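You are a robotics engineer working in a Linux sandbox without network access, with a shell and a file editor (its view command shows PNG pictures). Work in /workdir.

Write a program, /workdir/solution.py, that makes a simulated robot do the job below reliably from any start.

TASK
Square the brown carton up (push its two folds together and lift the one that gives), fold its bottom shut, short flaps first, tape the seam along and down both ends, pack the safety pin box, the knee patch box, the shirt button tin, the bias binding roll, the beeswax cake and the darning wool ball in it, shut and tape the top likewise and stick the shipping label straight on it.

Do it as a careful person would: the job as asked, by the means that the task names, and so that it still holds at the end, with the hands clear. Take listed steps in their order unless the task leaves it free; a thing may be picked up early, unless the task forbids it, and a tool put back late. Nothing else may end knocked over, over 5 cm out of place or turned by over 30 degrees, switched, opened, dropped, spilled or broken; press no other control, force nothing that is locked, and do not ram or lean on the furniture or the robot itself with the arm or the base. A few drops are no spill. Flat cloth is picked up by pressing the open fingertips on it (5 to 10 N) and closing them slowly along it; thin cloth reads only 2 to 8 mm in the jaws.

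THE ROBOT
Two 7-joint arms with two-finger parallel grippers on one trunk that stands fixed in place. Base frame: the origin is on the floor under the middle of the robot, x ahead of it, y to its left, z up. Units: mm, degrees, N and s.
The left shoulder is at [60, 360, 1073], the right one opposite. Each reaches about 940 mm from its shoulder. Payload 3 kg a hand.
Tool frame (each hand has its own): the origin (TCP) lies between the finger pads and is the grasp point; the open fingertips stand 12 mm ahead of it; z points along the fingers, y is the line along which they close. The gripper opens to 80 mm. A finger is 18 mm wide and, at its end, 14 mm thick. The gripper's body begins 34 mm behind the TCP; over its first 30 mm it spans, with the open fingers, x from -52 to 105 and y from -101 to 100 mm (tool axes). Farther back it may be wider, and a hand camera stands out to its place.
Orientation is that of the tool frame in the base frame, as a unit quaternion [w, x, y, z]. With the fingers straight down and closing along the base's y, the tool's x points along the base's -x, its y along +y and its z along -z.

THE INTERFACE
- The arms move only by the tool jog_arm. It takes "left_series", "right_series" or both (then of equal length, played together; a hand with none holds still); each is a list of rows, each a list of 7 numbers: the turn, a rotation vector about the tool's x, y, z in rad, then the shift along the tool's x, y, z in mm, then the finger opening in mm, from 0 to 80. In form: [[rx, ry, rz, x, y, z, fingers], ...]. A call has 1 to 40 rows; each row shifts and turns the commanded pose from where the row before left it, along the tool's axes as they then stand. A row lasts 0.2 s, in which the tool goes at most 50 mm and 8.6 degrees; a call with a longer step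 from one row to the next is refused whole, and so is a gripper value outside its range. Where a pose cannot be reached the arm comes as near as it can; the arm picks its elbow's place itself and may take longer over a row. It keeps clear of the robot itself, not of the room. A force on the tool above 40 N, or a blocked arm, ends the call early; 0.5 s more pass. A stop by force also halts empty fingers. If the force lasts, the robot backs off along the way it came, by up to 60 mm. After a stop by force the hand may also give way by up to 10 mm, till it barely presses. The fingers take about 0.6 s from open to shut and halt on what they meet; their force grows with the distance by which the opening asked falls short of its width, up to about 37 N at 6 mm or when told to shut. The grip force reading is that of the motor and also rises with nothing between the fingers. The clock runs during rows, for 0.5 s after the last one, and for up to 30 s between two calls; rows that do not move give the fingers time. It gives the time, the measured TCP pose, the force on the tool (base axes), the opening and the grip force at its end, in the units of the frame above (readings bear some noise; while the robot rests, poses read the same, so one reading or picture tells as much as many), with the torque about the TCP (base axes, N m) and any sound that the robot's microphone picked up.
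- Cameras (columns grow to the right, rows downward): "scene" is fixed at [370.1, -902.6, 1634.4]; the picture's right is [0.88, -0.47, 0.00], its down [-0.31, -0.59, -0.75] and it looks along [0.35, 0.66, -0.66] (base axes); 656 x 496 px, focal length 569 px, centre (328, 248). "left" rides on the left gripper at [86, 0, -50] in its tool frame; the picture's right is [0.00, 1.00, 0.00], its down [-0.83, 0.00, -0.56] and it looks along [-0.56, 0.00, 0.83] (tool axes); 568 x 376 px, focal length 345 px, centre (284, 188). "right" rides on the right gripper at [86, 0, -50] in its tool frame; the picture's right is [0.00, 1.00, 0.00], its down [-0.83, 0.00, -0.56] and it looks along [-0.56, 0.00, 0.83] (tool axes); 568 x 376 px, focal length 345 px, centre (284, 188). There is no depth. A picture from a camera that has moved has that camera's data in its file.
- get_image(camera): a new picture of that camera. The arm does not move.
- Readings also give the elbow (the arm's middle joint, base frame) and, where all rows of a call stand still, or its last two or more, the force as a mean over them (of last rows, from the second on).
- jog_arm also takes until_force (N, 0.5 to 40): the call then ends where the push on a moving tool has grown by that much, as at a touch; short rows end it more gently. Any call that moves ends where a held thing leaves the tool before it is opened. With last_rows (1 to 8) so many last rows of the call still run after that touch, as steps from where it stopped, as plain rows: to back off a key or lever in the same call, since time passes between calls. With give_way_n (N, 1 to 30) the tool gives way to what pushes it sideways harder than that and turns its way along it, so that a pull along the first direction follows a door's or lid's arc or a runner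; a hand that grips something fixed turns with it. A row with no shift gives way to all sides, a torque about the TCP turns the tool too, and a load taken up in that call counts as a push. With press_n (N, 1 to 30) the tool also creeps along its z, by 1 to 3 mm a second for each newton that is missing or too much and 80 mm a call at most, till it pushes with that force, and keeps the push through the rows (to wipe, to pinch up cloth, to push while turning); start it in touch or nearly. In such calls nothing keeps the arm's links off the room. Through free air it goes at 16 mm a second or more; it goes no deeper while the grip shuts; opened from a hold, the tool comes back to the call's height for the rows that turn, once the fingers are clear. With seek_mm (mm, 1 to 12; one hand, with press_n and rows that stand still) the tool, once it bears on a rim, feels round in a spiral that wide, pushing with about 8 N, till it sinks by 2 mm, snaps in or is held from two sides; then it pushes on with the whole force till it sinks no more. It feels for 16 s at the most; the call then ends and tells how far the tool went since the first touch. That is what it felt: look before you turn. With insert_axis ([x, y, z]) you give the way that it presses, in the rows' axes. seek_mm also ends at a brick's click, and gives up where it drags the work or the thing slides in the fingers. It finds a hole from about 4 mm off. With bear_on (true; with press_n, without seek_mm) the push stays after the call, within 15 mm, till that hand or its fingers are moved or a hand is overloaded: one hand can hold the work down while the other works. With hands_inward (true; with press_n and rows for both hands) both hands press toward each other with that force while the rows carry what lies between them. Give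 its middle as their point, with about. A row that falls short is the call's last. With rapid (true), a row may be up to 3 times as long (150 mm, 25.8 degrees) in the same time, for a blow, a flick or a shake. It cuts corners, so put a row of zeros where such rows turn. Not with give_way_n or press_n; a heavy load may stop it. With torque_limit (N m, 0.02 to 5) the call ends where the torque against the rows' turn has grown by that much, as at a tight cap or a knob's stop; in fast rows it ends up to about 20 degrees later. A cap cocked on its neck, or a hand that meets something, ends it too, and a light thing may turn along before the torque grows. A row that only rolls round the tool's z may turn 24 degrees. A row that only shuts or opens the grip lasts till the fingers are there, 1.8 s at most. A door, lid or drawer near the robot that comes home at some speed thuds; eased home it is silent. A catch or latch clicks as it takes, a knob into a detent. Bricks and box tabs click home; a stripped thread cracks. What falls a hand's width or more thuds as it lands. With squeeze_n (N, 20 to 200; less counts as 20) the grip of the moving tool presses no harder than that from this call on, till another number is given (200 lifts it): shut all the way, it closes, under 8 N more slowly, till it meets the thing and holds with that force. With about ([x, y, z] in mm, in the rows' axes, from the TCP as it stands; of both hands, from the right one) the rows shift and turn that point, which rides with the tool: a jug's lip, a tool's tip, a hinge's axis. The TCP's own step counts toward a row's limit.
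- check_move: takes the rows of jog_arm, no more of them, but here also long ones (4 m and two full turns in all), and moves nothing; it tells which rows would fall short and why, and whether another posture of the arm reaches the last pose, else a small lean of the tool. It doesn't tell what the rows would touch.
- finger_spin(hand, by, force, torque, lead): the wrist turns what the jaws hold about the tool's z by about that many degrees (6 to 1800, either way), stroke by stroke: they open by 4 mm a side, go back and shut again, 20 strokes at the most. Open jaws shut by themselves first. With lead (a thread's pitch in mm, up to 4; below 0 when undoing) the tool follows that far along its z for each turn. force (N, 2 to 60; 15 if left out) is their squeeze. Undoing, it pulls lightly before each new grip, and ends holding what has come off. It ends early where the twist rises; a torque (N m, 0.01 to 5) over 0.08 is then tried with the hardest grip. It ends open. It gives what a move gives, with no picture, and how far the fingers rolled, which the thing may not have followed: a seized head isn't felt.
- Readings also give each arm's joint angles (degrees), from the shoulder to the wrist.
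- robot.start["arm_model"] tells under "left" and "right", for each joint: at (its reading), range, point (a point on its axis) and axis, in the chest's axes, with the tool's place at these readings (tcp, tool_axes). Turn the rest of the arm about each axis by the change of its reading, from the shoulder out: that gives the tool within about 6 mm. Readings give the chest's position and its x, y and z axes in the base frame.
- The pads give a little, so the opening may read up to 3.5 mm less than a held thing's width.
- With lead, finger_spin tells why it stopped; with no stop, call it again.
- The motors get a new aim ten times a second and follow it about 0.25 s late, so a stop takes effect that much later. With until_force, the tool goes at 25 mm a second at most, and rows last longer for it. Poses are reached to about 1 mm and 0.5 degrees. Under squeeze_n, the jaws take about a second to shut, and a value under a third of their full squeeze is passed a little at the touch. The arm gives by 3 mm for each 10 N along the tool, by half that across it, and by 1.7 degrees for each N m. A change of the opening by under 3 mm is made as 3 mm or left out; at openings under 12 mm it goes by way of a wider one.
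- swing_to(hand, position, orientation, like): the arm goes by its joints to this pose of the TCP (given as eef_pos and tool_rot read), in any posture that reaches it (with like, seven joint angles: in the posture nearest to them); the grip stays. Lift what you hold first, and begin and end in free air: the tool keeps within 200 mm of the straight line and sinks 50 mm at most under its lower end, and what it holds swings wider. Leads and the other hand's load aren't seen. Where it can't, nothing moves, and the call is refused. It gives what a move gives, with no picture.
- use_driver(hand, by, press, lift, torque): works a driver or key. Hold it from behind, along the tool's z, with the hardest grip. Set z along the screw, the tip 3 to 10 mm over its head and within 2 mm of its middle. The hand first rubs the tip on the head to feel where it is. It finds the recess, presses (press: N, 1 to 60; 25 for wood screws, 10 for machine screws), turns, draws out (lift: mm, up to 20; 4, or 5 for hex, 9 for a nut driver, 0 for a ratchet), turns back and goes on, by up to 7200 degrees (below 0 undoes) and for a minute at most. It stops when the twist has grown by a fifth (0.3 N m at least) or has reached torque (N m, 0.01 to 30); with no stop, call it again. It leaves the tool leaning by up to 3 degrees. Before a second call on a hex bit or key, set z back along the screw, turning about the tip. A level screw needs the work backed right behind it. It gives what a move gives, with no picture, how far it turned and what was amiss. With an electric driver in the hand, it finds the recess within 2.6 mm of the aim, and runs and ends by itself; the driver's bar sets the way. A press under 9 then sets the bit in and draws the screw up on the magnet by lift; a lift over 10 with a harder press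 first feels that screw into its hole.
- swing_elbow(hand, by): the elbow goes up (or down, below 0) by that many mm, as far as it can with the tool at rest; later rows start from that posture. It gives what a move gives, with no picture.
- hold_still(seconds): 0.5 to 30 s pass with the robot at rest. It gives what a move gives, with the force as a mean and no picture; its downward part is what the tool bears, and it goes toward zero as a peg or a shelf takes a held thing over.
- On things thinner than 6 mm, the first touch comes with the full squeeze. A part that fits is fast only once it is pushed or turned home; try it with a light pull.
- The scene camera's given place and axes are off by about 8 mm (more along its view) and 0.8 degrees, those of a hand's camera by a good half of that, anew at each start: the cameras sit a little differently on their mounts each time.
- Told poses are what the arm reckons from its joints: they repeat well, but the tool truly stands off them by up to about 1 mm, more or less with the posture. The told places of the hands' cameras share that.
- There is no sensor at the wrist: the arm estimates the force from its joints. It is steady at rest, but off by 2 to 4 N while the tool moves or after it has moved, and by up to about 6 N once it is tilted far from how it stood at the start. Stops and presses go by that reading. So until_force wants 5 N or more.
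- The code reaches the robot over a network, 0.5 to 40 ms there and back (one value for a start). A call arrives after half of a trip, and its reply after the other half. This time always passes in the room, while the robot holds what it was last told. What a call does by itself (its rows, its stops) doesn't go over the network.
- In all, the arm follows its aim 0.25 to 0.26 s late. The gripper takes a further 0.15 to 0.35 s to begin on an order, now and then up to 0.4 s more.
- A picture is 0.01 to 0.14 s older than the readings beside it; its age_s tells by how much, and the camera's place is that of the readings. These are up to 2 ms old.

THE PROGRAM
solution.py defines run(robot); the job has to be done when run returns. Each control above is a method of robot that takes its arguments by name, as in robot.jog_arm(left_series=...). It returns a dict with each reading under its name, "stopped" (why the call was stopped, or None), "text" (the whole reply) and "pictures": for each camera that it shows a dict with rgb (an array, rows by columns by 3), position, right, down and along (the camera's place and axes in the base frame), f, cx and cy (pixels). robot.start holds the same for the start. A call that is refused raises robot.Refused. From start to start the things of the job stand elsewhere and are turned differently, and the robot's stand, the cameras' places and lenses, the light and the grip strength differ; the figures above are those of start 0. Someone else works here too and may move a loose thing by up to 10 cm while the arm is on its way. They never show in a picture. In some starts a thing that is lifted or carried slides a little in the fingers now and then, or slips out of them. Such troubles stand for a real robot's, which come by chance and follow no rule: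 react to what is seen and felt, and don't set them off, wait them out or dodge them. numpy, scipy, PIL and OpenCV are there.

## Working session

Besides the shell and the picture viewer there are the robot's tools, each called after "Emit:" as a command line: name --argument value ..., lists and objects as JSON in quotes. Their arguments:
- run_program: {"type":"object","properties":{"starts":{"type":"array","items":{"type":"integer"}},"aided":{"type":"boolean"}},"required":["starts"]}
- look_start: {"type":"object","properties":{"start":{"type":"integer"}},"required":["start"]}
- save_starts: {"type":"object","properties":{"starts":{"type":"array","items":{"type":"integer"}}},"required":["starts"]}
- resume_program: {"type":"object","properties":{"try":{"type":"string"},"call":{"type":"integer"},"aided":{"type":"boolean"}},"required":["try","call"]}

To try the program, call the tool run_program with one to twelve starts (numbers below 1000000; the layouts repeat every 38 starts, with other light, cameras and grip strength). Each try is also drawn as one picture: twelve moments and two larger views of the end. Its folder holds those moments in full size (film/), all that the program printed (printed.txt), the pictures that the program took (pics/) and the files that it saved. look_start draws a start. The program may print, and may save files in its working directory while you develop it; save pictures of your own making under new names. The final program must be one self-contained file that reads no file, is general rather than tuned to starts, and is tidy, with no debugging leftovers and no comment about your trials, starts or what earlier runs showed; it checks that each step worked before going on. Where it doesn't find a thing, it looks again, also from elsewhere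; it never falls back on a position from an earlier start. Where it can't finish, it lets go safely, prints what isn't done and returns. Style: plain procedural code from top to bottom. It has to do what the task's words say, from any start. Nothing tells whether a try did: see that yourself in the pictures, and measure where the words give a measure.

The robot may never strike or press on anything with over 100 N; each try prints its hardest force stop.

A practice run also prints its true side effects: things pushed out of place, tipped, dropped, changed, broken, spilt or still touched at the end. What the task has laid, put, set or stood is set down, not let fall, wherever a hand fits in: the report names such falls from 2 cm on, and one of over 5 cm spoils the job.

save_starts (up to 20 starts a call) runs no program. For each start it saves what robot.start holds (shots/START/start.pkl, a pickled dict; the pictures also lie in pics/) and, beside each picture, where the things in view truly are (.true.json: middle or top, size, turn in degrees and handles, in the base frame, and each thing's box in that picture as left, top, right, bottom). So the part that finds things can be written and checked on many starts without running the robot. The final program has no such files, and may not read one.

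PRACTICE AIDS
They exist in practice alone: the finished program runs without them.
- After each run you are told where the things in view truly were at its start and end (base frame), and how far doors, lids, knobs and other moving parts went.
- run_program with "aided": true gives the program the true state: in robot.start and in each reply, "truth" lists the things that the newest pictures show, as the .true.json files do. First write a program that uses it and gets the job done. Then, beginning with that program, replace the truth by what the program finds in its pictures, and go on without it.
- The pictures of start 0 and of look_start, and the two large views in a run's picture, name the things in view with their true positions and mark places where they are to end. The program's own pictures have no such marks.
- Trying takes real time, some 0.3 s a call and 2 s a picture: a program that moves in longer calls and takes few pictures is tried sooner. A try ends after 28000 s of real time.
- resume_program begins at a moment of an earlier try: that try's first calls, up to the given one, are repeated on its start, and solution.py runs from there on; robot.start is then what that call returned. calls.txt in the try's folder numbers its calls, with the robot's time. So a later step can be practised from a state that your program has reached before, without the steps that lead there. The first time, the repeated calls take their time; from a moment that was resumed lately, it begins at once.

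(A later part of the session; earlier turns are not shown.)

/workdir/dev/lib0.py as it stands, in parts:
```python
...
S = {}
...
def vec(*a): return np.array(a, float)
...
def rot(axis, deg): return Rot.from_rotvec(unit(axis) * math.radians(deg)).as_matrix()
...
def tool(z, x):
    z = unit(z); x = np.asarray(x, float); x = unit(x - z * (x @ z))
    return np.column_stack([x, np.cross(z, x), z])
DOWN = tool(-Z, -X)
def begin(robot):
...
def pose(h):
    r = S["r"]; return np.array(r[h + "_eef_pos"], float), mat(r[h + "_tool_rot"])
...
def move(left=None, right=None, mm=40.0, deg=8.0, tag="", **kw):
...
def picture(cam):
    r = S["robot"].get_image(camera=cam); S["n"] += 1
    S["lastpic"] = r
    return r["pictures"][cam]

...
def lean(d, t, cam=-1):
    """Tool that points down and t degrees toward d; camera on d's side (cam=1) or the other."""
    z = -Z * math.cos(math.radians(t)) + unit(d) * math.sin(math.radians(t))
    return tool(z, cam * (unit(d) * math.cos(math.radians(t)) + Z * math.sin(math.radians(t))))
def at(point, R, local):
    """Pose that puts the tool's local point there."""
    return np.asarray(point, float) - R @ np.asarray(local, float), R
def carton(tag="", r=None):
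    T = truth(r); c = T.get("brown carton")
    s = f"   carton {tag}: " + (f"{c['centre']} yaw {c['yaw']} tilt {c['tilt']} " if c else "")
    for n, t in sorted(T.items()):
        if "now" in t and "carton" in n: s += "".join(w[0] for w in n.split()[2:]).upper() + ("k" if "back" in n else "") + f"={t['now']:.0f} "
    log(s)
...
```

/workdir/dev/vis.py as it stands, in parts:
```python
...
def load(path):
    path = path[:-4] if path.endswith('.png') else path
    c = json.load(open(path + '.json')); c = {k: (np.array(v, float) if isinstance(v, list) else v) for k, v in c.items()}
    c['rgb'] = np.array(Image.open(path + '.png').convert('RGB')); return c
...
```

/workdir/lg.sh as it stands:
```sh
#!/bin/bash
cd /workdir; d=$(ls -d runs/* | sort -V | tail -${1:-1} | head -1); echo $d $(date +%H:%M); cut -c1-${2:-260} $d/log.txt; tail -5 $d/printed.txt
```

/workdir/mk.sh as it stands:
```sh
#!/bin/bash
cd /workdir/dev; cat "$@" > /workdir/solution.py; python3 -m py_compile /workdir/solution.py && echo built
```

```bash
cd /workdir; cat runs/013_start8/log.txt | cut -c1-260; ls runs/013_start8/pics; cat runs/013_start8/calls.txt | cut -c1-100; python3 -c "
import json
for t in json.load(open('shots/8/pics/000_scene.true.json')) if isinstance(json.load(open('shots/8/pics/000_scene.true.json')),list) else [json.load(open('shots/8/pics/000_scene.true.json'))]: print(t)
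" | cut -c1-4000
```

```text
[1]  t=4 |l 574,165,930.6 e=1.0/0.2 F=-0.7,1.3,0.6 g=40.0 |r 821,-173,933.9 e=1.2/0.4 F=-0.5,-0.9,-2.2 g=40.0
[5]  t=5 |l 578,161,894.1 e=0.9/0.3 F=-0.5,0.5,-1.2 g=40.0 |r 818,-169,894.3 e=1.0/0.2 F=0.8,0.7,-1.6 g=40.0
[6]  t=6 |l 585,154,893.4 e=2.1/0.5 F=-4.8,7.1,1.7 g=40.0 |r 812,-163,893.5 e=4.1/0.3 F=5.1,-5.1,-2.8 g=40.0
[7]  t=8 |l 585,153,893.4 e=1.9/0.5 F=-4.3,6.4,0.8 g=40.0 |r 812,-162,904.7 e=4.1/0.3 F=3.8,-4.4,-2.6 g=40.0
[8]  t=9 |l 586,152,893.3 e=7.2/0.9 F=-13.3,17.8,4.8 g=40.0 |r 811,-163,905.1 e=11.8/0.6 F=12.0,-15.4,0.2 g=40.0
   carton : [655.0, 55.0, 882.0] yaw -54.0 tilt 0 BBFk=-0 BWk=174 LBF=-0 LTF=-0 LW=6 RBF=-0 RTF=-0 RW=6 
[9]  t=11 |l 584,154,893.4 e=2.4/0.5 F=-4.7,7.0,1.5 g=40.0 |r 810,-160,926.3 e=3.8/0.4 F=3.4,-4.2,-1.3 g=40.0
[10]  t=13 |l 582,155,893.4 e=2.5/0.5 F=-6.1,7.1,2.6 g=40.0 |r 804,-152,963.6 e=6.7/0.5 F=4.9,-7.9,-2.0 g=40.0
   carton : [652.0, 58.0, 893.0] yaw -54.0 tilt 6 BBFk=-0 BWk=165 LBF=-0 LTF=-0 LW=15 RBF=-0 RTF=-0 RW=15 
[11]  t=14 |l 581,158,895.0 e=1.1/0.2 F=-0.9,4.1,-1.0 g=40.0 |r 788,-128,993.8 e=1.7/0.3 F=1.8,-2.6,-2.0 g=40.0
   carton : [654.0, 57.0, 884.0] yaw -54.0 tilt 1 BBFk=-0 BWk=135 LBF=-0 LTF=-0 LW=45 RBF=-0 RTF=-0 RW=45 
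[12]  t=18 |l 582,157,895.4 e=0.3/0.4 F=-1.3,3.6,-1.5 g=40.0 |r 726,-42,1037.4 e=1.4/0.3 F=1.1,-3.0,-0.4 g=40.0
   carton : [672.0, 34.0, 883.0] yaw -54.0 tilt 0 BBFk=0 BWk=78 LBF=-0 LTF=-0 LW=102 RBF=-0 RTF=-0 RW=102 
[13]  t=21 |l 582,156,895.7 e=0.5/0.2 F=0.0,1.9,0.9 g=40.0 |r 769,-102,1015.6 e=1.0/0.2 F=-0.6,-0.3,-1.8 g=40.0
   carton : [655.0, 55.0, 882.0] yaw -54.0 tilt 0 BBFk=0 BWk=119 LBF=0 LTF=0 LW=61 RBF=-0 RTF=-0 RW=61 
[14]  t=24 |l 582,156,895.6 e=0.5/0.2 F=0.5,1.6,-0.2 g=40.0 |r 793,-134,981.9 e=0.7/0.2 F=-0.6,0.8,-1.4 g=40.0
   carton : [654.0, 57.0, 882.0] yaw -54.0 tilt 0 BBFk=0 BWk=140 LBF=0 LTF=0 LW=40 RBF=-0 RTF=-0 RW=40 
[15]  t=26 |l 582,156,895.6 e=0.5/0.2 F=0.6,1.5,-0.2 g=40.0 |r 810,-158,982.0 e=1.2/0.2 F=-1.2,0.1,-2.7 g=40.0
   carton : [654.0, 57.0, 882.0] yaw -54.0 tilt 0 BWk=142 FTF=0 LBF=0 LTF=0 LW=38 RBF=-0 RTF=-0 RW=38 
[16]  t=27 |l 557,190,990.9 e=155.9/11.8 F=0.6,2.2,0.1 g=40.0 |r 815,-166,1068.0 e=14.5/0.8 F=-0.3,-0.3,-2.5 g=40.0 <right hand out of reach, approached as far as the arm can: row 3 (row 3: the arm is stretched; short by 14.0 mm and 1.0 degrees)>
   carton : [654.0, 57.0, 882.0] yaw -54.0 tilt 0 BBFk=0 BWk=142 LBF=0 LTF=0 LW=38 RBF=-0 RTF=-0 RW=38 
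[17]  t=31 |l 557,190,991.3 e=0.7/0.2 F=0.4,2.3,0.4 g=40.0 |r 562,-82,1035.0 e=37.3/13.7 F=0.3,0.8,-1.2 g=60.0 <right hand out of reach, approached as far as the arm can: row 11 (row 11: the arm can't take that pose from this posture; short by 16.0 mm and 6.0 
[18]  t=35 |l 557,190,991.4 e=0.6/0.2 F=-0.4,1.4,0.2 g=40.0 |r 600,-55,980.5 e=0.4/0.3 F=0.9,1.8,-1.3 g=60.0
   carton : [654.0, 57.0, 882.0] yaw -54.0 tilt 0 BBFk=0 BWk=142 FBF=0 LBF=0 LTF=0 LW=38 RBF=-0 RW=38 
[20]  t=38 |l 557,190,991.3 e=0.7/0.2 F=-0.2,1.5,0.2 g=40.0 |r 600,-55,980.5 e=0.3/0.5 F=1.8,1.2,-0.5 g=4.2
   carton : [625.0, 73.0, 919.0] yaw -55.0 tilt 19 BBFk=-9 BWk=174 FBF=0 LBF=0 LW=6 RBF=-0 RW=6 
[21]  t=42 |l 558,190,991.2 e=1.0/0.2 F=0.7,1.4,0.9 g=40.0 |r 704,20,1128.6 e=11.4/2.9 F=0.1,-0.8,-3.2 g=3.2 <right hand out of reach, approached as far as the arm can: row 18 (row 18: the arm is stretched; short by 11.0 mm and 3.0 degrees)>
   carton : [595.0, 25.0, 1018.0] yaw -54.0 tilt 90 BBFk=-2 BWk=148 FBF=-0 LBF=0 LTF=-1 LW=32 RBF=-0 
[23]  t=44 |l 557,190,991.3 e=0.8/0.2 F=1.1,0.9,0.1 g=40.0 |r 705,21,1110.7 e=9.6/3.1 F=1.1,0.7,3.0 g=3.2
   carton : [596.0, 26.0, 1002.0] yaw -54.0 tilt 90 BBFk=-2 BWk=148 FBF=-0 FTF=2 LBF=0 LTF=-1 LW=32 RBF=-0 RW=32 
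[25]  t=45 |l 557,190,991.2 e=0.8/0.2 F=0.8,1.0,0.2 g=40.0 |r 705,21,1110.7 e=9.7/3.1 F=1.3,0.3,-1.3 g=30.2
   carton : [596.0, 25.0, 1001.0] yaw -54.0 tilt 90 BBFk=-1 BTFk=-0 BWk=148 FBF=-0 FTF=2 LBF=0 LTF=-1 LW=32 RBF=-0 RW=32 
[26]  t=47 |l 557,190,991.2 e=0.7/0.2 F=0.5,1.3,0.1 g=40.0 |r 702,19,1164.5 e=49.5/0.8 F=-0.2,0.3,-1.2 g=30.2 <right hand out of reach, approached as far as the arm can: row 2 (row 2: the arm is stretched; short by 10.0 mm and 0.0 degrees)>
   carton : [596.0, 25.0, 1001.0] yaw -54.0 tilt 90 BBFk=-1 BTFk=-0 BWk=148 FBF=-0 FTF=2 LBF=0 LTF=-1 LW=32 RBF=-0 RW=32 
000_left.json
000_left.png
000_right.json
000_right.png
000_scene.json
000_scene.png
002_scene.json
002_scene.png
003_left.json
003_left.png
004_right.json
004_right.png
024_scene.json
024_scene.png
028_scene.json
028_scene.png
030_scene.json
030_scene.png
033_scene.json
033_scene.png
034_right.json
034_right.png
1 3.8 s jog_arm
2 3.8 s get_image
3 3.8 s get_image
4 3.8 s get_image
5 4.8 s jog_arm
6 6.3 s jog_arm
7 7.6 s jog_arm
8 8.9 s jog_arm
9 10.9 s jog_arm
10 12.6 s jog_arm
11 14.3 s jog_arm
12 18.5 s jog_arm
13 21.4 s jog_arm
14 23.5 s jog_arm
15 25.6 s jog_arm
16 26.9 s jog_arm
17 30.6 s jog_arm
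18 35.2 s jog_arm
19 35.3 s get_image
20 37.8 s jog_arm
21 42.1 s jog_arm
22 42.1 s get_image
23 43.8 s jog_arm
24 43.8 s get_image
25 45.4 s jog_arm
26 47.0 s jog_arm
27 47.0 s get_image
28 47.0 s get_image
{'time_s': 0.0, 'things': [{'name': 'brown carton', 'centre': [655.0, 56.0, 882.0], 'size': [220.0, 91.0, 4.0], 'yaw': -54.0, 'tilt': 0, 'foot_top_z': [880.0, 883.0]}, {'name': 'safety pin box', 'centre': [681.0, 374.0, 896.0], 'size': [62.0, 44.0, 22.0], 'yaw': -27.0, 'tilt': 0, 'foot_top_z': [885.0, 907.0], 'box': [235, 149, 258, 165]}, {'name': 'brown carton inside', 'top': [623.0, 33.0, 958.0], 'size': [208.0, 138.0], 'yaw': -54.0}, {'name': 'knee patch box', 'centre': [760.0, 327.0, 898.0], 'size': [66.0, 48.0, 26.0], 'yaw': -35.0, 'tilt': 0, 'foot_top_z': [885.0, 911.0], 'box': [262, 151, 288, 170]}, {'name': 'shirt button tin', 'centre': [839.0, 280.0, 897.0], 'size': [50.0, 50.0, 24.0], 'yaw': -27.0, 'tilt': 0, 'foot_top_z': [885.0, 909.0], 'box': [296, 156, 312, 172]}, {'name': 'bias binding roll', 'centre': [728.0, 453.0, 899.0], 'size': [50.0, 50.0, 28.0], 'yaw': -35.0, 'tilt': 0, 'foot_top_z': [885.0, 913.0], 'box': [246, 129, 263, 146]}, {'name': 'beeswax cake', 'centre': [807.0, 406.0, 896.0], 'size': [42.0, 48.0, 22.0], 'yaw': -27.0, 'tilt': 0, 'foot_top_z': [885.0, 907.0], 'box': [275, 135, 289, 149]}, {'name': 'darning wool ball', 'centre': [886.0, 359.0, 901.0], 'size': [52.0, 52.0, 32.0], 'yaw': -35.0, 'tilt': 0, 'foot_top_z': [885.0, 917.0], 'box': [302, 136, 318, 152]}, {'name': 'shipping label', 'centre': [669.0, -505.0, 955.0], 'size': [76.0, 114.0, 0.0], 'yaw': -89.0, 'tilt': 0, 'foot_top_z': [954.0, 956.0], 'box': [319, 400, 391, 464]}, {'name': 'brown carton back bottom flap', 'centre': [675.0, -115.0, 891.0], 'handles': [[672.0, -161.0, 891.0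]], 'moves': 'turns', 'axis': [0.59, -0.81, 0.0], 'pivot': [706.0, -92.0, 891.0], 'now': 0.0, 'shut_open': [90.0, 0.0], 'box': [251, 253, 338, 315]}, {'name': 'brown carton front bottom flap', 'centre': [587.0, 7.0, 882.0], 'handles': [[542.0, 18.0, 882.0]], 'moves': 'turns', 'axis': [-0.59, 0.81, 0.0], 'pivot': [618.0, 29.0, 882.0], 'now': 0.0, 'shut_open': [90.0, 0.0], 'box': [208, 248, 272, 287]}, {'name': 'brown carton left bottom flap', 'centre': [570.0, 37.0, 888.0], 'handles': [[560.0, 0.0, 889.0]], 'moves': 'turns', 'axis': [0.59, -0.81, 0.03], 'pivot': [601.0, 60.0, 888.0], 'now': 0.0, 'shut_open': [90.0, 0.0], 'box': [208, 233, 268, 271]}, {'name': 'brown carton back wall', 'centre': [743.0, -65.0, 891.0], 'moves': 'turns', 'axis': [-0.81, -0.59, 0.0], 'pivot': [808.0, -154.0, 889.0], 'now': 178.0, 'shut_open': [90.0, 0.0], 'box': [268, 230, 359, 292]}, {'name': 'brown carton left wall', 'centre': [635.0, 84.0, 888.0], 'moves': 'turns', 'axis': [-0.81, -0.59, 0.0], 'pivot': [679.0, 24.0, 889.0], 'now': 2.0, 'shut_open': [90.0, 0.0], 'box': [235, 209, 288, 251]}, {'name': 'teal tape gun', 'centre': [729.0, -338.0, 909.0], 'size': [307.0, 125.0, 58.0], 'yaw': 7.0, 'tilt': 0, 'foot_top_z': [880.0, 938.0], 'handles': [[638.0, -367.0, 909.0]], 'box': [287, 313, 422, 396]}, {'name': 'brown carton back top flap', 'centre': [811.0, -16.0, 891.0], 'handles': [[835.0, 1.0, 891.0]], 'moves': 'turns', 'axis': [-0.59, 0.81, 0.0], 'pivot': [780.0, -39.0, 891.0], 'now': 0.0, 'shut_open': [90.0, 0.0], 'box': [290, 213, 372, 265]}]}
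```

View /workdir/runs/013_start8/film.png

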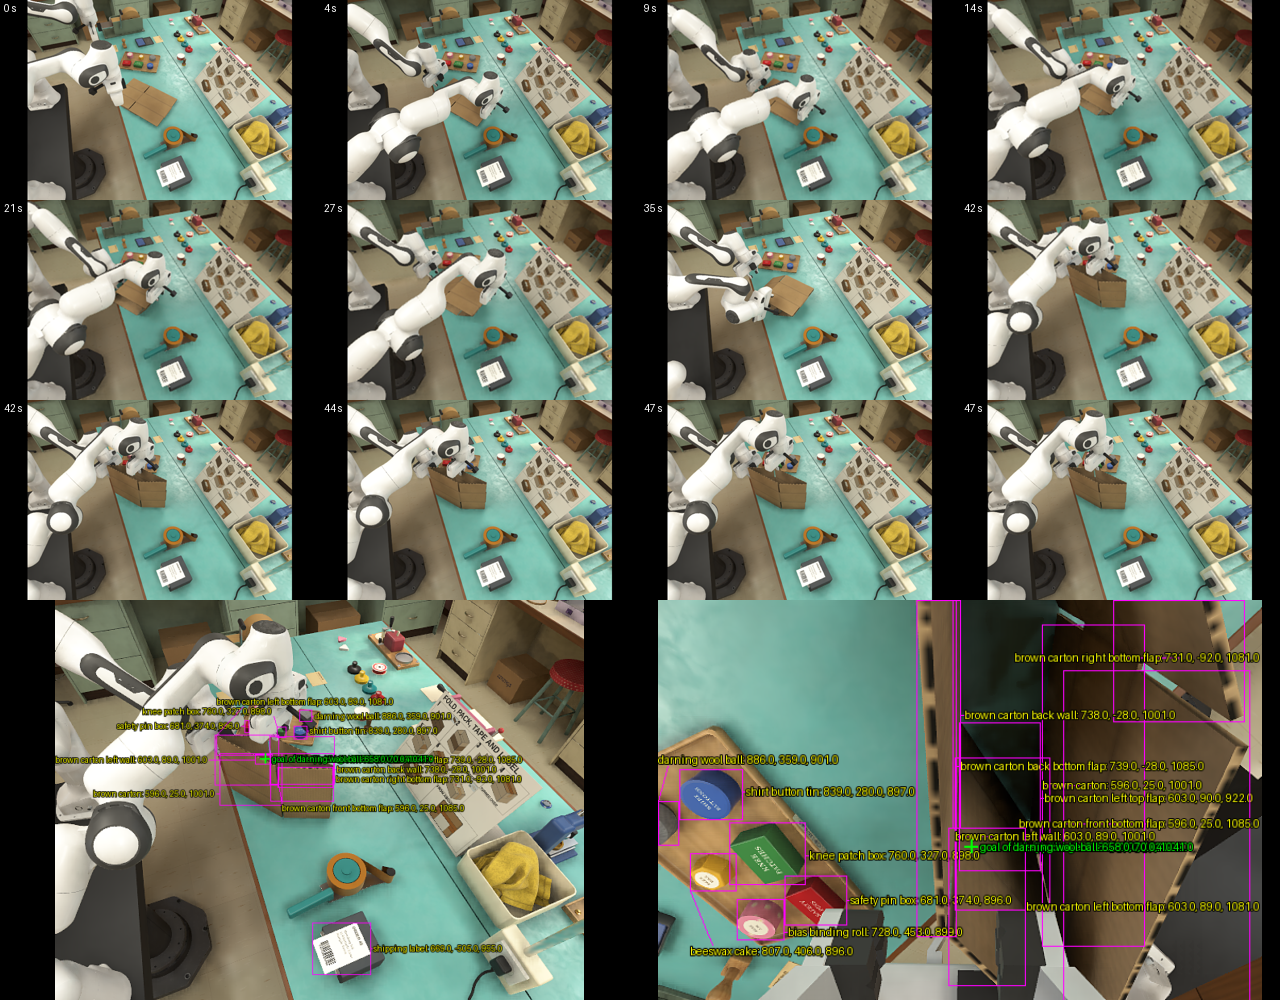

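```bash
cd /workdir; cat > dev/e10.py <<'EOF'
RESUME = ("013_start8", 28)
def run(robot):
    begin(robot)
    S["cmd"]["right"] = pose("right")
    c = vec(596, 25, 0); u = rot(Z, -54) @ X
    move(right=[(vec(600, -250, 1200), DOWN, 0)])
    RL = tool(-Z, -u); P = c - u * 50
    move(left=[(vec(540, 170, 1190), RL, 40), (P + Z * 1160, RL, 40), (P + Z * 1110, RL, 40)])
    move(left=[(None, None, 0)]); carton("pinched")
    c = vec(560, 20, 0); u = -Y; n = X
    RL = tool(-Z, -u); P = c - u * 50
    move(left=[(None, None, 0), (pose("left")[0] + Z * 3, None), (P + Z * 1113, RL), (P + Z * 1110, RL)], mm=10, deg=4)
    picture("scene"); carton("moved", S["lastpic"])
    def W(th, d, o, z, tilt=0):
        a = rot(Z, th) @ u; out = np.cross(a, Z)
        R = lean(a, -tilt) if False else tool(-Z * math.cos(math.radians(tilt)) - a * math.sin(math.radians(tilt)), -a)
        return (*at(c + u * 110 + n * 2 + a * d + out * o + Z * z, R, vec(0, 0, 12)), 0)
    move(right=[W(32, 115, 45, 1150), W(32, 115, 45, 1085)])
    for th in (45, 60, 75, 90):
        move(right=[W(th - 8, 115, 17, 1085), W(th, 115, 17, 1085)], mm=8); carton(th)
    picture("scene")
    for o, d, z, t in ((5, 110, 1085, 0), (-10, 100, 1083, 5), (-25, 85, 1075, 10), (-40, 75, 1062, 15), (-50, 75, 1047, 15)):
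        move(right=[W(90, d, o, z, t)], mm=5); carton(o)
    picture("scene"); picture("left")
    move(right=[W(90, 75, -50, 1070, 15)], mm=5); carton("up")
    move(right=[W(90, 75, -50, 1170, 15)], mm=15); carton("up")
    picture("scene"); picture("right")
EOF
./mk.sh lib0.py e10.py
```

```text
built
```

Emit:
resume_program --try "013_start8" --call 28 --aided true

```text
start 8: the program ran to its end; ended at 81 s after 22 calls; force stops 1, the hardest at 45 N; side effects: kit box front bottom is still touched; picture: runs/014_start8/film.png
truly, at the start (base frame, mm): brown carton middle [655.0, 56.0, 882.0], turned -54.0 degrees; safety pin box middle [681.0, 374.0, 896.0], turned -27.0 degrees; brown carton inside top [623.0, 33.0, 958.0], turned -54.0 degrees; knee patch box middle [760.0, 327.0, 898.0], turned -35.0 degrees; shirt button tin middle [839.0, 280.0, 897.0], turned -27.0 degrees; bias binding roll middle [728.0, 453.0, 899.0], turned -35.0 degrees; beeswax cake middle [807.0, 406.0, 896.0], turned -27.0 degrees; darning wool ball middle [886.0, 359.0, 901.0], turned -35.0 degrees; shipping label middle [669.0, -505.0, 955.0], turned -89.0 degrees; brown carton back bottom flap middle [675.0, -115.0, 891.0], turned to 0.0 degrees (shut 90.0, open 0.0); brown carton front bottom flap middle [587.0, 7.0, 882.0], turned to 0.0 degrees (shut 90.0, open 0.0); brown carton left bottom flap middle [570.0, 37.0, 888.0], turned to 0.0 degrees (shut 90.0, open 0.0); brown carton back wall middle [743.0, -65.0, 891.0], turned to 178.0 degrees (shut 90.0, open 0.0); brown carton left wall middle [635.0, 84.0, 888.0], turned to 2.0 degrees (shut 90.0, open 0.0); teal tape gun middle [729.0, -338.0, 909.0], turned 7.0 degrees; brown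 carton back top flap middle [811.0, -16.0, 891.0], turned to 0.0 degrees (shut 90.0, open 0.0)
truly, at the end (base frame, mm): brown carton middle [568.0, 25.0, 1009.0], turned -89.0 degrees; brown carton inside top [645.0, 29.0, 1049.0], turned -89.0 degrees; shirt button tin middle [839.0, 280.0, 897.0], turned -27.0 degrees; darning wool ball middle [886.0, 359.0, 901.0], turned -35.0 degrees; shipping label middle [669.0, -505.0, 955.0], turned -89.0 degrees; brown carton front bottom flap middle [566.0, 29.0, 1092.0], turned to -2.7 degrees (shut 90.0, open 0.0); brown carton right bottom flap middle [647.0, -90.0, 1096.0], turned to 4.4 degrees (shut 90.0, open 0.0); brown carton left bottom flap middle [642.0, 130.0, 1084.0], turned to 0.4 degrees (shut 90.0, open 0.0); brown carton back bottom flap middle [721.0, 8.0, 1095.0], turned to -1.3 degrees (shut 90.0, open 0.0); brown carton left wall middle [642.0, 126.0, 1004.0], turned to 80.4 degrees (shut 90.0, open 0.0); brown carton right wall middle [647.0, -97.0, 1016.0], turned to 80.4 degrees (shut 90.0, open 0.0); brown carton back wall middle [721.0, 4.0, 1011.0], turned to 99.6 degrees (shut 90.0, open 0.0); brown carton front top flap middle [569.0, 20.0, 925.0], turned to 0.1 degrees (shut 90.0, open 0.0); brown carton left top flap middle [643.0, 122.0, 924.0], turned to -1.4 degrees (shut 90.0, open 0.0); brown carton right top flap middle [648.0, -101.0, 936.0], turned to 0.6 degrees (shut 90.0, open 0.0); brown carton back top flap middle [722.0, -1.0, 927.0], turned to -1.1 degrees (shut 90.0, open 0.0)
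truly, parts that move: brown carton back bottom flap turns from 90 (shut) to 0 (open) degrees: 0 at the start, -8.9 to 0 on the way, -1.3 at the end; brown carton front bottom flap turns from 90 (shut) to 0 (open) degrees: 0 at the start, -4.5 to 0.1 on the way, -2.7 at the end; brown carton left bottom flap turns from 90 (shut) to 0 (open) degrees: 0 at the start, 0 to 0.4 on the way, 0.4 at the end; brown carton back wall turns from 90 (shut) to 0 (open) degrees: 178 at the start, 78.2 to 178 on the way, 99.6 at the end; brown carton left wall turns from 90 (shut) to 0 (open) degrees: 2 at the start, 2 to 122.4 on the way, 80.4 at the end; brown carton back top flap turns from 90 (shut) to 0 (open) degrees: 0 at the start, -1.1 to 0 on the way, -1.1 at the end; brown carton left top flap turns from 90 (shut) to 0 (open) degrees: 0 at the start, -1.4 to 0 on the way, -1.4 at the end; brown carton front top flap turns from 90 (shut) to 0 (open) degrees: 0 at the start, 0 to 1.9 on the way, 0.1 at the end
```

```bash
cd /workdir; ./lg.sh | sed 's/[A-Z]*F[k]*=-*0 //g'
```

```text
runs/014_start8 21:32
[29]  t=51 |l 558,190,990.7 e=0.8/0.2 F=0.1,1.9,1.2 g=40.0 |r 600,-249,1198.8 e=1.4/0.2 F=-0.3,0.5,-1.9 g=0.0
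[30]  t=54 |l 567,65,1112.9 e=3.0/0.3 F=-1.6,1.7,5.4 g=40.0 |r 599,-250,1199.3 e=0.9/0.3 F=-0.6,0.2,-1.3 g=0.0
[31]  t=55 |l 568,66,1110.5 e=1.2/0.4 F=-0.5,2.1,0.7 g=3.2 |r 600,-250,1199.1 e=1.0/0.2 F=-0.6,0.1,-1.3 g=0.0
   carton pinched: [596.0, 27.0, 1002.0] yaw -54.0 tilt 90 BBFk=-1 BWk=148 FTF=1 LTF=-1 LW=32 
[32]  t=58 |l 560,70,1110.8 e=1.0/0.4 F=-0.3,0.4,-0.2 g=3.2 |r 600,-250,1199.2 e=0.9/0.2 F=-0.6,0.4,-1.7 g=0.0
   carton moved: [560.0, 22.0, 1002.0] yaw -90.0 tilt 90 BBFk=-1 FTF=1 LTF=-1 LW=33 
[34]  t=60 |l 560,70,1110.5 e=0.8/0.4 F=-0.2,0.0,-1.1 g=3.2 |r 584,-211,1096.7 e=0.7/0.2 F=0.2,-0.7,-0.9 g=0.0
[35]  t=62 |l 560,70,1110.9 e=1.0/0.5 F=0.5,-0.2,-1.2 g=3.2 |r 631,-184,1097.5 e=0.9/0.4 F=-0.6,-0.1,-1.0 g=0.0
   carton 45: [561.0, 22.0, 1002.0] yaw -90.0 tilt 90 BBFk=-1 BWk=135 FBF=-1 LW=45 RBF=4 RW=45 
[36]  t=64 |l 560,71,1111.0 e=1.3/0.5 F=-0.5,1.1,0.5 g=3.2 |r 652,-162,1097.1 e=0.6/0.5 F=-1.0,-1.7,0.9 g=0.0
   carton 60: [561.0, 22.0, 1002.0] yaw -90.0 tilt 90 BBFk=-2 BWk=121 LW=59 RBF=6 RW=59 
[37]  t=66 |l 560,71,1110.8 e=1.2/0.5 F=-2.1,1.7,0.1 g=3.2 |r 668,-137,1097.3 e=0.9/0.5 F=-0.8,-3.1,0.2 g=0.0
   carton 75: [561.0, 22.0, 1002.0] yaw -90.0 tilt 90 BBFk=-2 BWk=108 LW=72 RBF=9 RW=72 
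[38]  t=67 |l 560,71,1110.9 e=1.3/0.3 F=-1.7,1.8,-0.7 g=3.2 |r 676,-107,1097.3 e=0.8/0.4 F=-0.5,-2.0,-0.2 g=0.0
   carton 90: [561.0, 22.0, 1002.0] yaw -90.0 tilt 90 BBFk=-2 BWk=93 LW=87 RBF=9 RW=87 
[40]  t=69 |l 560,71,1110.6 e=1.0/0.3 F=-2.5,2.0,-1.7 g=3.2 |r 671,-94,1097.7 e=1.4/0.5 F=1.8,-2.4,-1.0 g=0.0
   carton 5: [560.0, 23.0, 1002.0] yaw -90.0 tilt 90 BBFk=-2 BWk=86 LW=94 RBF=10 RW=94 
[41]  t=71 |l 560,71,1110.5 e=1.0/0.3 F=-3.0,2.5,-0.3 g=3.2 |r 662,-80,1095.9 e=1.2/0.5 F=0.8,-4.1,0.9 g=0.0
   carton -10: [560.0, 23.0, 1002.0] yaw -90.0 tilt 90 BBFk=-2 BWk=79 LW=101 RBF=13 RW=101 
[42]  t=73 |l 560,71,1111.0 e=1.7/0.8 F=-3.1,5.2,-0.4 g=3.5 |r 650,-66,1089.1 e=2.6/0.5 F=2.9,-5.9,4.3 g=0.0
   carton -25: [562.0, 23.0, 1002.0] yaw -91.0 tilt 90 BBFk=-1 FBF=-3 LW=113 RBF=12 RTF=1 RW=113 
[43]  t=75 |l 560,73,1111.2 e=3.4/1.2 F=-7.1,12.7,-0.1 g=3.8 |r 645,-58,1086.3 e=15.8/2.6 F=8.2,-19.9,19.3 g=0.0
   carton -40: [563.0, 25.0, 1003.0] yaw -91.0 tilt 90 BBFk=-1 FBF=-4 LW=117 RBF=14 RTF=1 RW=117 
[44]  t=77 |l 562,76,1110.2 e=6.2/1.7 F=-2.1,4.9,-0.1 g=3.5 |r 648,-54,1087.1 e=32.7/3.3 F=3.2,-5.2,3.4 g=0.0 <stops so far: 1, the hardest at 45 N> <stopped in row 4 (right hand): the force on the tool passed its limit at 45 N (the readings are from after the
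   carton -50: [565.0, 28.0, 1002.0] yaw -90.0 tilt 90 BBFk=-1 FBF=-3 LW=120 RBF=10 RTF=1 RW=120 
[47]  t=78 |l 561,78,1111.1 e=8.6/2.2 F=-5.6,12.9,1.2 g=3.5 |r 644,-46,1087.4 e=9.6/1.7 F=5.7,-19.3,13.2 g=0.0 <stops so far: 1, the hardest at 45 N>
   carton up: [565.0, 30.0, 1003.0] yaw -91.0 tilt 91 BBFk=-1 FBF=-4 LW=122 RBF=12 RTF=1 RW=122 
[48]  t=80 |l 564,79,1114.4 e=10.5/4.3 F=-3.1,12.9,7.3 g=3.2 |r 642,-45,1174.1 e=9.1/1.9 F=4.4,-11.7,-11.4 g=0.0 <stops so far: 1, the hardest at 45 N>
   carton up: [568.0, 25.0, 1009.0] yaw -89.0 tilt 90 BBFk=-1 BWk=100 FBF=-3 LW=80 RBF=4 RW=80 
```

```bash
cd /workdir; cat > dev/e11.py <<'EOF'
RESUME = ("014_start8", 33)
def run(robot):
    begin(robot)
    c = vec(560, 22, 0); u = -Y; n = X
    def W(th, d, o, z, yaw=0, g=80, tilt=0):
        a = rot(Z, th) @ u; out = np.cross(a, Z)
        R = lean(rot(Z, yaw) @ -out, -tilt)
        return (*at(c + u * 110 + n * 2 + a * d + out * o + Z * z, R, vec(0, 0, 12)), g)
    move(right=[W(32, 75, 45, 1150), W(32, 75, 45, 1098)])
    for th in (45, 60, 75, 90):
        move(right=[W(th - 8, 75, 12, 1098), W(th, 75, 12, 1098)], mm=8); carton(th)
    for o, z in ((5, 1098), (-5, 1098), (-15, 1096), (-25, 1090), (-35, 1082)):
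        move(right=[W(90, 75, o, z)], mm=5); carton(o)
    picture("scene"); picture("right")
    move(right=[W(90, 75, -35, 1082, 0, 0)], mm=5); carton("closed")
    move(right=[W(90, 75, -42, 1082, -90, 0)], mm=5); carton("turned")
    for o, z, t in ((-45, 1075, 15), (-50, 1062, 15), (-55, 1048, 15)):
        move(right=[W(90, 75, o, z, -90, 0, -t)], mm=5); carton(o)
    picture("scene"); picture("left")
    move(right=[W(90, 75, -55, 1070, -90, 0, -15)], mm=5); carton("up")
    move(right=[W(90, 75, -55, 1170, -90, 0, -15)], mm=15); carton("up")
    picture("scene"); picture("right")
EOF
python3 - <<'EOF'
import sys; sys.path.insert(0,'/workdir/dev')
from lib0 import *
a=X; out=np.cross(a,Z); print(out)
print(lean(-out,0).round(2)); print(lean(rot(Z,-90)@-out,15).round(2))
EOF
./mk.sh lib0.py e11.py
```

```text
[ 0. -1.  0.]
[[ 0. -1. -0.]
 [-1.  0.  0.]
 [ 0.  0. -1.]]
[[-0.97 -0.    0.26]
 [-0.    1.    0.  ]
 [-0.26  0.   -0.97]]
built
```

```bash
cd /workdir; sed -i 's/-90, 0, -t)/-90, 0, t)/; s/-90, 0, -15)/-90, 0, 15)/g' dev/e11.py; ./mk.sh lib0.py e11.py
```

```text
built
```

Emit:
resume_program --try "014_start8" --call 33 --aided true

```text
start 8: the program ran to its end; ended at 87 s after 23 calls; force stops 0; side effects: kit box front bottom is still touched; picture: runs/015_start8/film.png
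truly, at the start (base frame, mm): brown carton middle [655.0, 56.0, 882.0], turned -54.0 degrees; safety pin box middle [681.0, 374.0, 896.0], turned -27.0 degrees; brown carton inside top [623.0, 33.0, 958.0], turned -54.0 degrees; knee patch box middle [760.0, 327.0, 898.0], turned -35.0 degrees; shirt button tin middle [839.0, 280.0, 897.0], turned -27.0 degrees; bias binding roll middle [728.0, 453.0, 899.0], turned -35.0 degrees; beeswax cake middle [807.0, 406.0, 896.0], turned -27.0 degrees; darning wool ball middle [886.0, 359.0, 901.0], turned -35.0 degrees; shipping label middle [669.0, -505.0, 955.0], turned -89.0 degrees; brown carton back bottom flap middle [675.0, -115.0, 891.0], turned to 0.0 degrees (shut 90.0, open 0.0); brown carton front bottom flap middle [587.0, 7.0, 882.0], turned to 0.0 degrees (shut 90.0, open 0.0); brown carton left bottom flap middle [570.0, 37.0, 888.0], turned to 0.0 degrees (shut 90.0, open 0.0); brown carton back wall middle [743.0, -65.0, 891.0], turned to 178.0 degrees (shut 90.0, open 0.0); brown carton left wall middle [635.0, 84.0, 888.0], turned to 2.0 degrees (shut 90.0, open 0.0); teal tape gun middle [729.0, -338.0, 909.0], turned 7.0 degrees; brown carton back top flap middle [811.0, -16.0, 891.0], turned to 0.0 degrees (shut 90.0, open 0.0)
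truly, at the end (base frame, mm): brown carton middle [570.0, 24.0, 1011.0], turned -88.0 degrees; brown carton inside top [646.0, 29.0, 1050.0], turned -88.0 degrees; shirt button tin middle [839.0, 280.0, 897.0], turned -27.0 degrees; darning wool ball middle [886.0, 359.0, 901.0], turned -35.0 degrees; shipping label middle [669.0, -505.0, 955.0], turned -89.0 degrees; brown carton front bottom flap middle [568.0, 27.0, 1095.0], turned to -3.2 degrees (shut 90.0, open 0.0); brown carton right bottom flap middle [652.0, -54.0, 1076.0], turned to 59.1 degrees (shut 90.0, open 0.0); brown carton left bottom flap middle [642.0, 137.0, 1086.0], turned to 0.4 degrees (shut 90.0, open 0.0); brown carton back bottom flap middle [725.0, 24.0, 1094.0], turned to -1.7 degrees (shut 90.0, open 0.0); brown carton left wall middle [642.0, 134.0, 1006.0], turned to 86.1 degrees (shut 90.0, open 0.0); brown carton right wall middle [651.0, -89.0, 1016.0], turned to 86.1 degrees (shut 90.0, open 0.0); brown carton back wall middle [723.0, 21.0, 1011.0], turned to 93.9 degrees (shut 90.0, open 0.0); brown carton front top flap middle [569.0, 20.0, 927.0], turned to 0.2 degrees (shut 90.0, open 0.0); brown carton left top flap middle [641.0, 132.0, 926.0], turned to -1.4 degrees (shut 90.0, open 0.0); brown carton right top flap middle [651.0, -92.0, 936.0], turned to 0.6 degrees (shut 90.0, open 0.0); brown carton back top flap middle [722.0, 17.0, 927.0], turned to 0.5 degrees (shut 90.0, open 0.0)
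truly, parts that move: brown carton back bottom flap turns from 90 (shut) to 0 (open) degrees: 0 at the start, -3.8 to 0 on the way, -1.7 at the end; brown carton front bottom flap turns from 90 (shut) to 0 (open) degrees: 0 at the start, -3.2 to 0.1 on the way, -3.2 at the end; brown carton left bottom flap turns from 90 (shut) to 0 (open) degrees: 0 at the start, 0 to 0.4 on the way, 0.4 at the end; brown carton back wall turns from 90 (shut) to 0 (open) degrees: 178 at the start, 90.2 to 178 on the way, 93.9 at the end; brown carton left wall turns from 90 (shut) to 0 (open) degrees: 2 at the start, 2 to 89.8 on the way, 86.1 at the end; brown carton back top flap turns from 90 (shut) to 0 (open) degrees: 0 at the start, 0 to 1.8 on the way, 0.5 at the end; brown carton left top flap turns from 90 (shut) to 0 (open) degrees: -1.4 at the start, -1.4 to -1.4 on the way, -1.4 at the end; brown carton right bottom flap turns from 90 (shut) to 0 (open) degrees: -0 at the start, -0 to 84.1 on the way, 59.1 at the end
```

```bash
cd /workdir; ./lg.sh | sed 's/[A-Z]*F[k]*=-*0 //g'
```

```text
runs/015_start8 21:35
[34]  t=60 |l 560,71,1110.6 e=0.9/0.5 F=-0.4,0.4,-0.1 g=3.2 |r 563,-176,1109.1 e=1.1/0.5 F=-0.8,0.3,-1.0 g=79.8
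[35]  t=62 |l 561,71,1111.0 e=1.5/0.5 F=-0.7,2.0,0.8 g=3.2 |r 606,-150,1109.4 e=0.9/0.3 F=-2.0,-1.8,-0.9 g=79.8
   carton 45: [561.0, 22.0, 1002.0] yaw -90.0 tilt 91 BBFk=-1 BWk=137 LW=43 RBF=2 RW=43 
[36]  t=63 |l 561,71,1110.9 e=1.4/0.5 F=-0.1,1.3,-0.8 g=3.2 |r 620,-136,1109.3 e=1.0/0.3 F=-1.5,-1.0,-2.3 g=79.8
   carton 60: [561.0, 22.0, 1002.0] yaw -89.0 tilt 90 BBFk=-1 BWk=123 LW=57 RBF=3 RW=57 
[37]  t=64 |l 561,71,1110.8 e=1.3/0.5 F=0.1,0.8,-0.9 g=3.2 |r 631,-120,1109.0 e=1.4/0.2 F=-1.0,-1.4,-3.4 g=79.8
   carton 75: [561.0, 22.0, 1002.0] yaw -89.0 tilt 90 BBFk=-1 BWk=108 LW=72 RBF=4 RW=72 
[38]  t=66 |l 561,71,1110.8 e=1.3/0.5 F=-0.7,1.2,-0.8 g=3.2 |r 636,-101,1109.6 e=1.1/0.3 F=-1.2,-2.3,-0.8 g=79.8
   carton 90: [561.0, 22.0, 1002.0] yaw -89.0 tilt 90 BBFk=-1 BWk=93 LW=87 RBF=4 RW=87 
[39]  t=67 |l 561,71,1110.7 e=1.4/0.5 F=-0.6,1.7,-1.3 g=3.2 |r 636,-93,1110.0 e=0.6/0.2 F=-1.1,-1.8,0.0 g=79.8
   carton 5: [561.0, 22.0, 1002.0] yaw -89.0 tilt 90 BBFk=-1 BWk=91 LW=89 RBF=7 RW=89 
[40]  t=68 |l 561,72,1110.4 e=1.8/0.5 F=-0.4,3.7,-1.8 g=3.2 |r 637,-85,1110.3 e=1.7/0.2 F=-0.3,-4.3,0.2 g=79.8
   carton -5: [562.0, 23.0, 1002.0] yaw -89.0 tilt 90 BBFk=-1 BWk=91 LW=89 RBF=15 RW=89 
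[41]  t=70 |l 561,72,1110.3 e=1.9/0.5 F=0.4,4.1,-1.3 g=3.2 |r 637,-74,1109.3 e=2.0/0.2 F=-0.4,-3.6,-0.3 g=79.8
   carton -15: [561.0, 23.0, 1002.0] yaw -90.0 tilt 90 BBFk=-1 BWk=90 LW=90 RBF=25 RW=90 
[42]  t=72 |l 561,72,1110.3 e=1.7/0.3 F=-0.4,3.8,-0.4 g=3.2 |r 637,-64,1103.3 e=1.8/0.2 F=0.1,-5.3,1.1 g=79.8
   carton -25: [561.0, 23.0, 1002.0] yaw -90.0 tilt 90 BBFk=-1 BWk=90 LW=90 RBF=36 RW=90 
[43]  t=73 |l 561,71,1110.3 e=1.6/0.5 F=-0.3,4.3,-0.5 g=3.2 |r 636,-54,1094.1 e=1.6/0.1 F=0.3,-4.1,1.2 g=79.8
   carton -35: [561.0, 23.0, 1002.0] yaw -90.0 tilt 90 BBFk=-1 BWk=90 LW=90 RBF=50 RW=90 
[46]  t=76 |l 561,71,1110.2 e=1.2/0.4 F=-0.6,2.6,-0.4 g=3.2 |r 636,-54,1093.9 e=1.0/0.2 F=-0.2,-2.3,1.4 g=0.0
   carton closed: [561.0, 23.0, 1002.0] yaw -90.0 tilt 90 BBFk=-1 BTFk=1 BWk=90 FTF=1 LTF=-1 LW=90 RBF=51 RTF=1 RW=90 
[47]  t=79 |l 564,75,1111.1 e=6.7/2.3 F=4.9,10.0,-0.3 g=3.2 |r 636,-48,1093.1 e=2.9/1.6 F=-5.6,-7.9,0.2 g=0.0
   carton turned: [566.0, 27.0, 1002.0] yaw -88.0 tilt 90 BBFk=-2 BTFk=1 BWk=94 FTF=1 LTF=-1 LW=86 RBF=56 RTF=1 RW=86 
[48]  t=80 |l 562,74,1110.5 e=4.3/1.9 F=4.5,7.9,-1.2 g=3.5 |r 640,-45,1087.3 e=2.3/1.3 F=-3.9,-8.2,1.0 g=0.0
   carton -45: [565.0, 26.0, 1002.0] yaw -87.0 tilt 90 BBFk=-2 BTFk=1 BWk=94 FTF=1 LTF=-1 LW=86 RBF=63 RTF=1 RW=86 
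[49]  t=82 |l 563,75,1110.1 e=5.4/2.4 F=4.3,8.5,-1.4 g=3.5 |r 641,-41,1079.1 e=6.2/2.4 F=-2.9,-10.6,9.6 g=0.0
   carton -50: [566.0, 26.0, 1001.0] yaw -87.0 tilt 90 BBFk=-4 BTFk=2 BWk=94 FBF=-1 FTF=1 LTF=-1 LW=86 RBF=70 RTF=1 RW=86 
[50]  t=83 |l 562,74,1110.0 e=5.1/2.4 F=2.0,7.9,-1.7 g=3.5 |r 641,-35,1064.4 e=5.5/2.7 F=-1.4,-9.0,8.3 g=0.0
   carton -55: [567.0, 26.0, 1001.0] yaw -87.0 tilt 90 BBFk=-2 BTFk=2 BWk=93 FBF=-1 LTF=-1 LW=87 RBF=84 RTF=1 RW=87 
[53]  t=85 |l 562,75,1114.2 e=6.8/2.5 F=-2.6,12.3,6.4 g=3.2 |r 642,-38,1076.7 e=7.4/1.2 F=3.1,-11.2,-9.2 g=0.0
   carton up: [564.0, 27.0, 1005.0] yaw -88.0 tilt 91 BBFk=-2 BWk=93 FBF=-3 LW=87 RBF=76 RTF=1 RW=87 
[54]  t=87 |l 564,77,1117.9 e=11.3/5.5 F=-6.4,16.9,10.6 g=3.2 |r 644,-42,1173.9 e=12.4/2.1 F=5.8,-17.0,-13.6 g=0.0
   carton up: [570.0, 24.0, 1011.0] yaw -88.0 tilt 90 BBFk=-2 BWk=94 FBF=-3 LTF=-1 LW=86 RBF=59 RTF=1 RW=86 
```

```bash
cd /workdir; cat > dev/e12.py <<'EOF'
RESUME = ("015_start8", 43)
def run(robot):
    begin(robot)
    c = vec(561, 23, 0); u = -Y; n = X
    def W(o, z, t=55, g=80):
        return (*at(c + u * (110 + o) + n * 77 + Z * z, lean(-u, t, 1), vec(-9, 0, 12)), g)
    move(right=[(pose("right")[0] + vec(0, -40, 20),), (vec(636, -170, 1130), DOWN), (vec(636, -170, 1130), rot(Z, -90) @ DOWN)]); carton("released")
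    move(right=[W(40, 1100), W(-10, 1095)]); carton()
    for o, z in ((-20, 1080), (-22, 1065), (-22, 1055), (-22, 1046), (-22, 1075), (-22, 1040), (-22, 1075), (-22, 1035), (-22, 1075), (-22, 1030), (-22, 1075)):
        move(right=[W(o, z)], mm=5); carton(z)
        if z == 1030: picture("scene")
    picture("scene"); picture("right")
EOF
./mk.sh lib0.py e12.py
```

```text
built
```

Emit:
resume_program --try "015_start8" --call 43 --aided true

```text
start 8: the program ran to its end; ended at 100 s after 16 calls; force stops 0; side effects: kit box front bottom is still touched; kit box back bottom is still touched; picture: runs/016_start8/film.png
truly, at the start (base frame, mm): brown carton middle [655.0, 56.0, 882.0], turned -54.0 degrees; safety pin box middle [681.0, 374.0, 896.0], turned -27.0 degrees; brown carton inside top [623.0, 33.0, 958.0], turned -54.0 degrees; knee patch box middle [760.0, 327.0, 898.0], turned -35.0 degrees; shirt button tin middle [839.0, 280.0, 897.0], turned -27.0 degrees; bias binding roll middle [728.0, 453.0, 899.0], turned -35.0 degrees; beeswax cake middle [807.0, 406.0, 896.0], turned -27.0 degrees; darning wool ball middle [886.0, 359.0, 901.0], turned -35.0 degrees; shipping label middle [669.0, -505.0, 955.0], turned -89.0 degrees; brown carton back bottom flap middle [675.0, -115.0, 891.0], turned to 0.0 degrees (shut 90.0, open 0.0); brown carton front bottom flap middle [587.0, 7.0, 882.0], turned to 0.0 degrees (shut 90.0, open 0.0); brown carton left bottom flap middle [570.0, 37.0, 888.0], turned to 0.0 degrees (shut 90.0, open 0.0); brown carton back wall middle [743.0, -65.0, 891.0], turned to 178.0 degrees (shut 90.0, open 0.0); brown carton left wall middle [635.0, 84.0, 888.0], turned to 2.0 degrees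 (shut 90.0, open 0.0); teal tape gun middle [729.0, -338.0, 909.0], turned 7.0 degrees; brown carton back top flap middle [811.0, -16.0, 891.0], turned to 0.0 degrees (shut 90.0, open 0.0)
truly, at the end (base frame, mm): brown carton middle [561.0, 22.0, 1002.0], turned -90.0 degrees; brown carton inside top [638.0, 23.0, 1041.0], turned -90.0 degrees; knee patch box middle [760.0, 327.0, 898.0], turned -35.0 degrees; shirt button tin middle [839.0, 280.0, 897.0], turned -27.0 degrees; bias binding roll middle [728.0, 453.0, 899.0], turned -35.0 degrees; beeswax cake middle [807.0, 406.0, 896.0], turned -27.0 degrees; darning wool ball middle [886.0, 359.0, 901.0], turned -35.0 degrees; shipping label middle [669.0, -505.0, 955.0], turned -89.0 degrees; brown carton right bottom flap middle [640.0, -60.0, 1064.0], turned to 58.2 degrees (shut 90.0, open 0.0); brown carton front bottom flap middle [561.0, 22.0, 1086.0], turned to -0.1 degrees (shut 90.0, open 0.0); brown carton left bottom flap middle [637.0, 131.0, 1082.0], turned to 0.4 degrees (shut 90.0, open 0.0); brown carton back bottom flap middle [715.0, 17.0, 1085.0], turned to -0.5 degrees (shut 90.0, open 0.0); brown carton back wall middle [715.0, 17.0, 1002.0], turned to 92.6 degrees (shut 90.0, open 0.0); brown carton left wall middle [637.0, 131.0, 1002.0], turned to 87.4 degrees (shut 90.0, open 0.0); brown carton right top flap middle [638.0, -92.0, 922.0], turned to 0.6 degrees (shut 90.0, open 0.0); brown carton front top flap middle [561.0, 22.0, 918.0], turned to 0.8 degrees (shut 90.0, open 0.0)
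truly, parts that move: brown carton back bottom flap turns from 90 (shut) to 0 (open) degrees: 0 at the start, -4.1 to 0 on the way, -0.5 at the end; brown carton front bottom flap turns from 90 (shut) to 0 (open) degrees: 0 at the start, -0.6 to 0.1 on the way, -0.1 at the end; brown carton left bottom flap turns from 90 (shut) to 0 (open) degrees: 0 at the start, 0 to 0.4 on the way, 0.4 at the end; brown carton back wall turns from 90 (shut) to 0 (open) degrees: 178 at the start, 90.2 to 178 on the way, 92.6 at the end; brown carton left wall turns from 90 (shut) to 0 (open) degrees: 2 at the start, 2 to 89.8 on the way, 87.4 at the end; brown carton back top flap turns from 90 (shut) to 0 (open) degrees: 0 at the start, 0 to 1 on the way, 0.3 at the end; brown carton right bottom flap turns from 90 (shut) to 0 (open) degrees: -0 at the start, -0 to 114.8 on the way, 58.2 at the end; brown carton left top flap turns from 90 (shut) to 0 (open) degrees: -1.4 at the start, -1.4 to -1.3 on the way, -1.3 at the end
```

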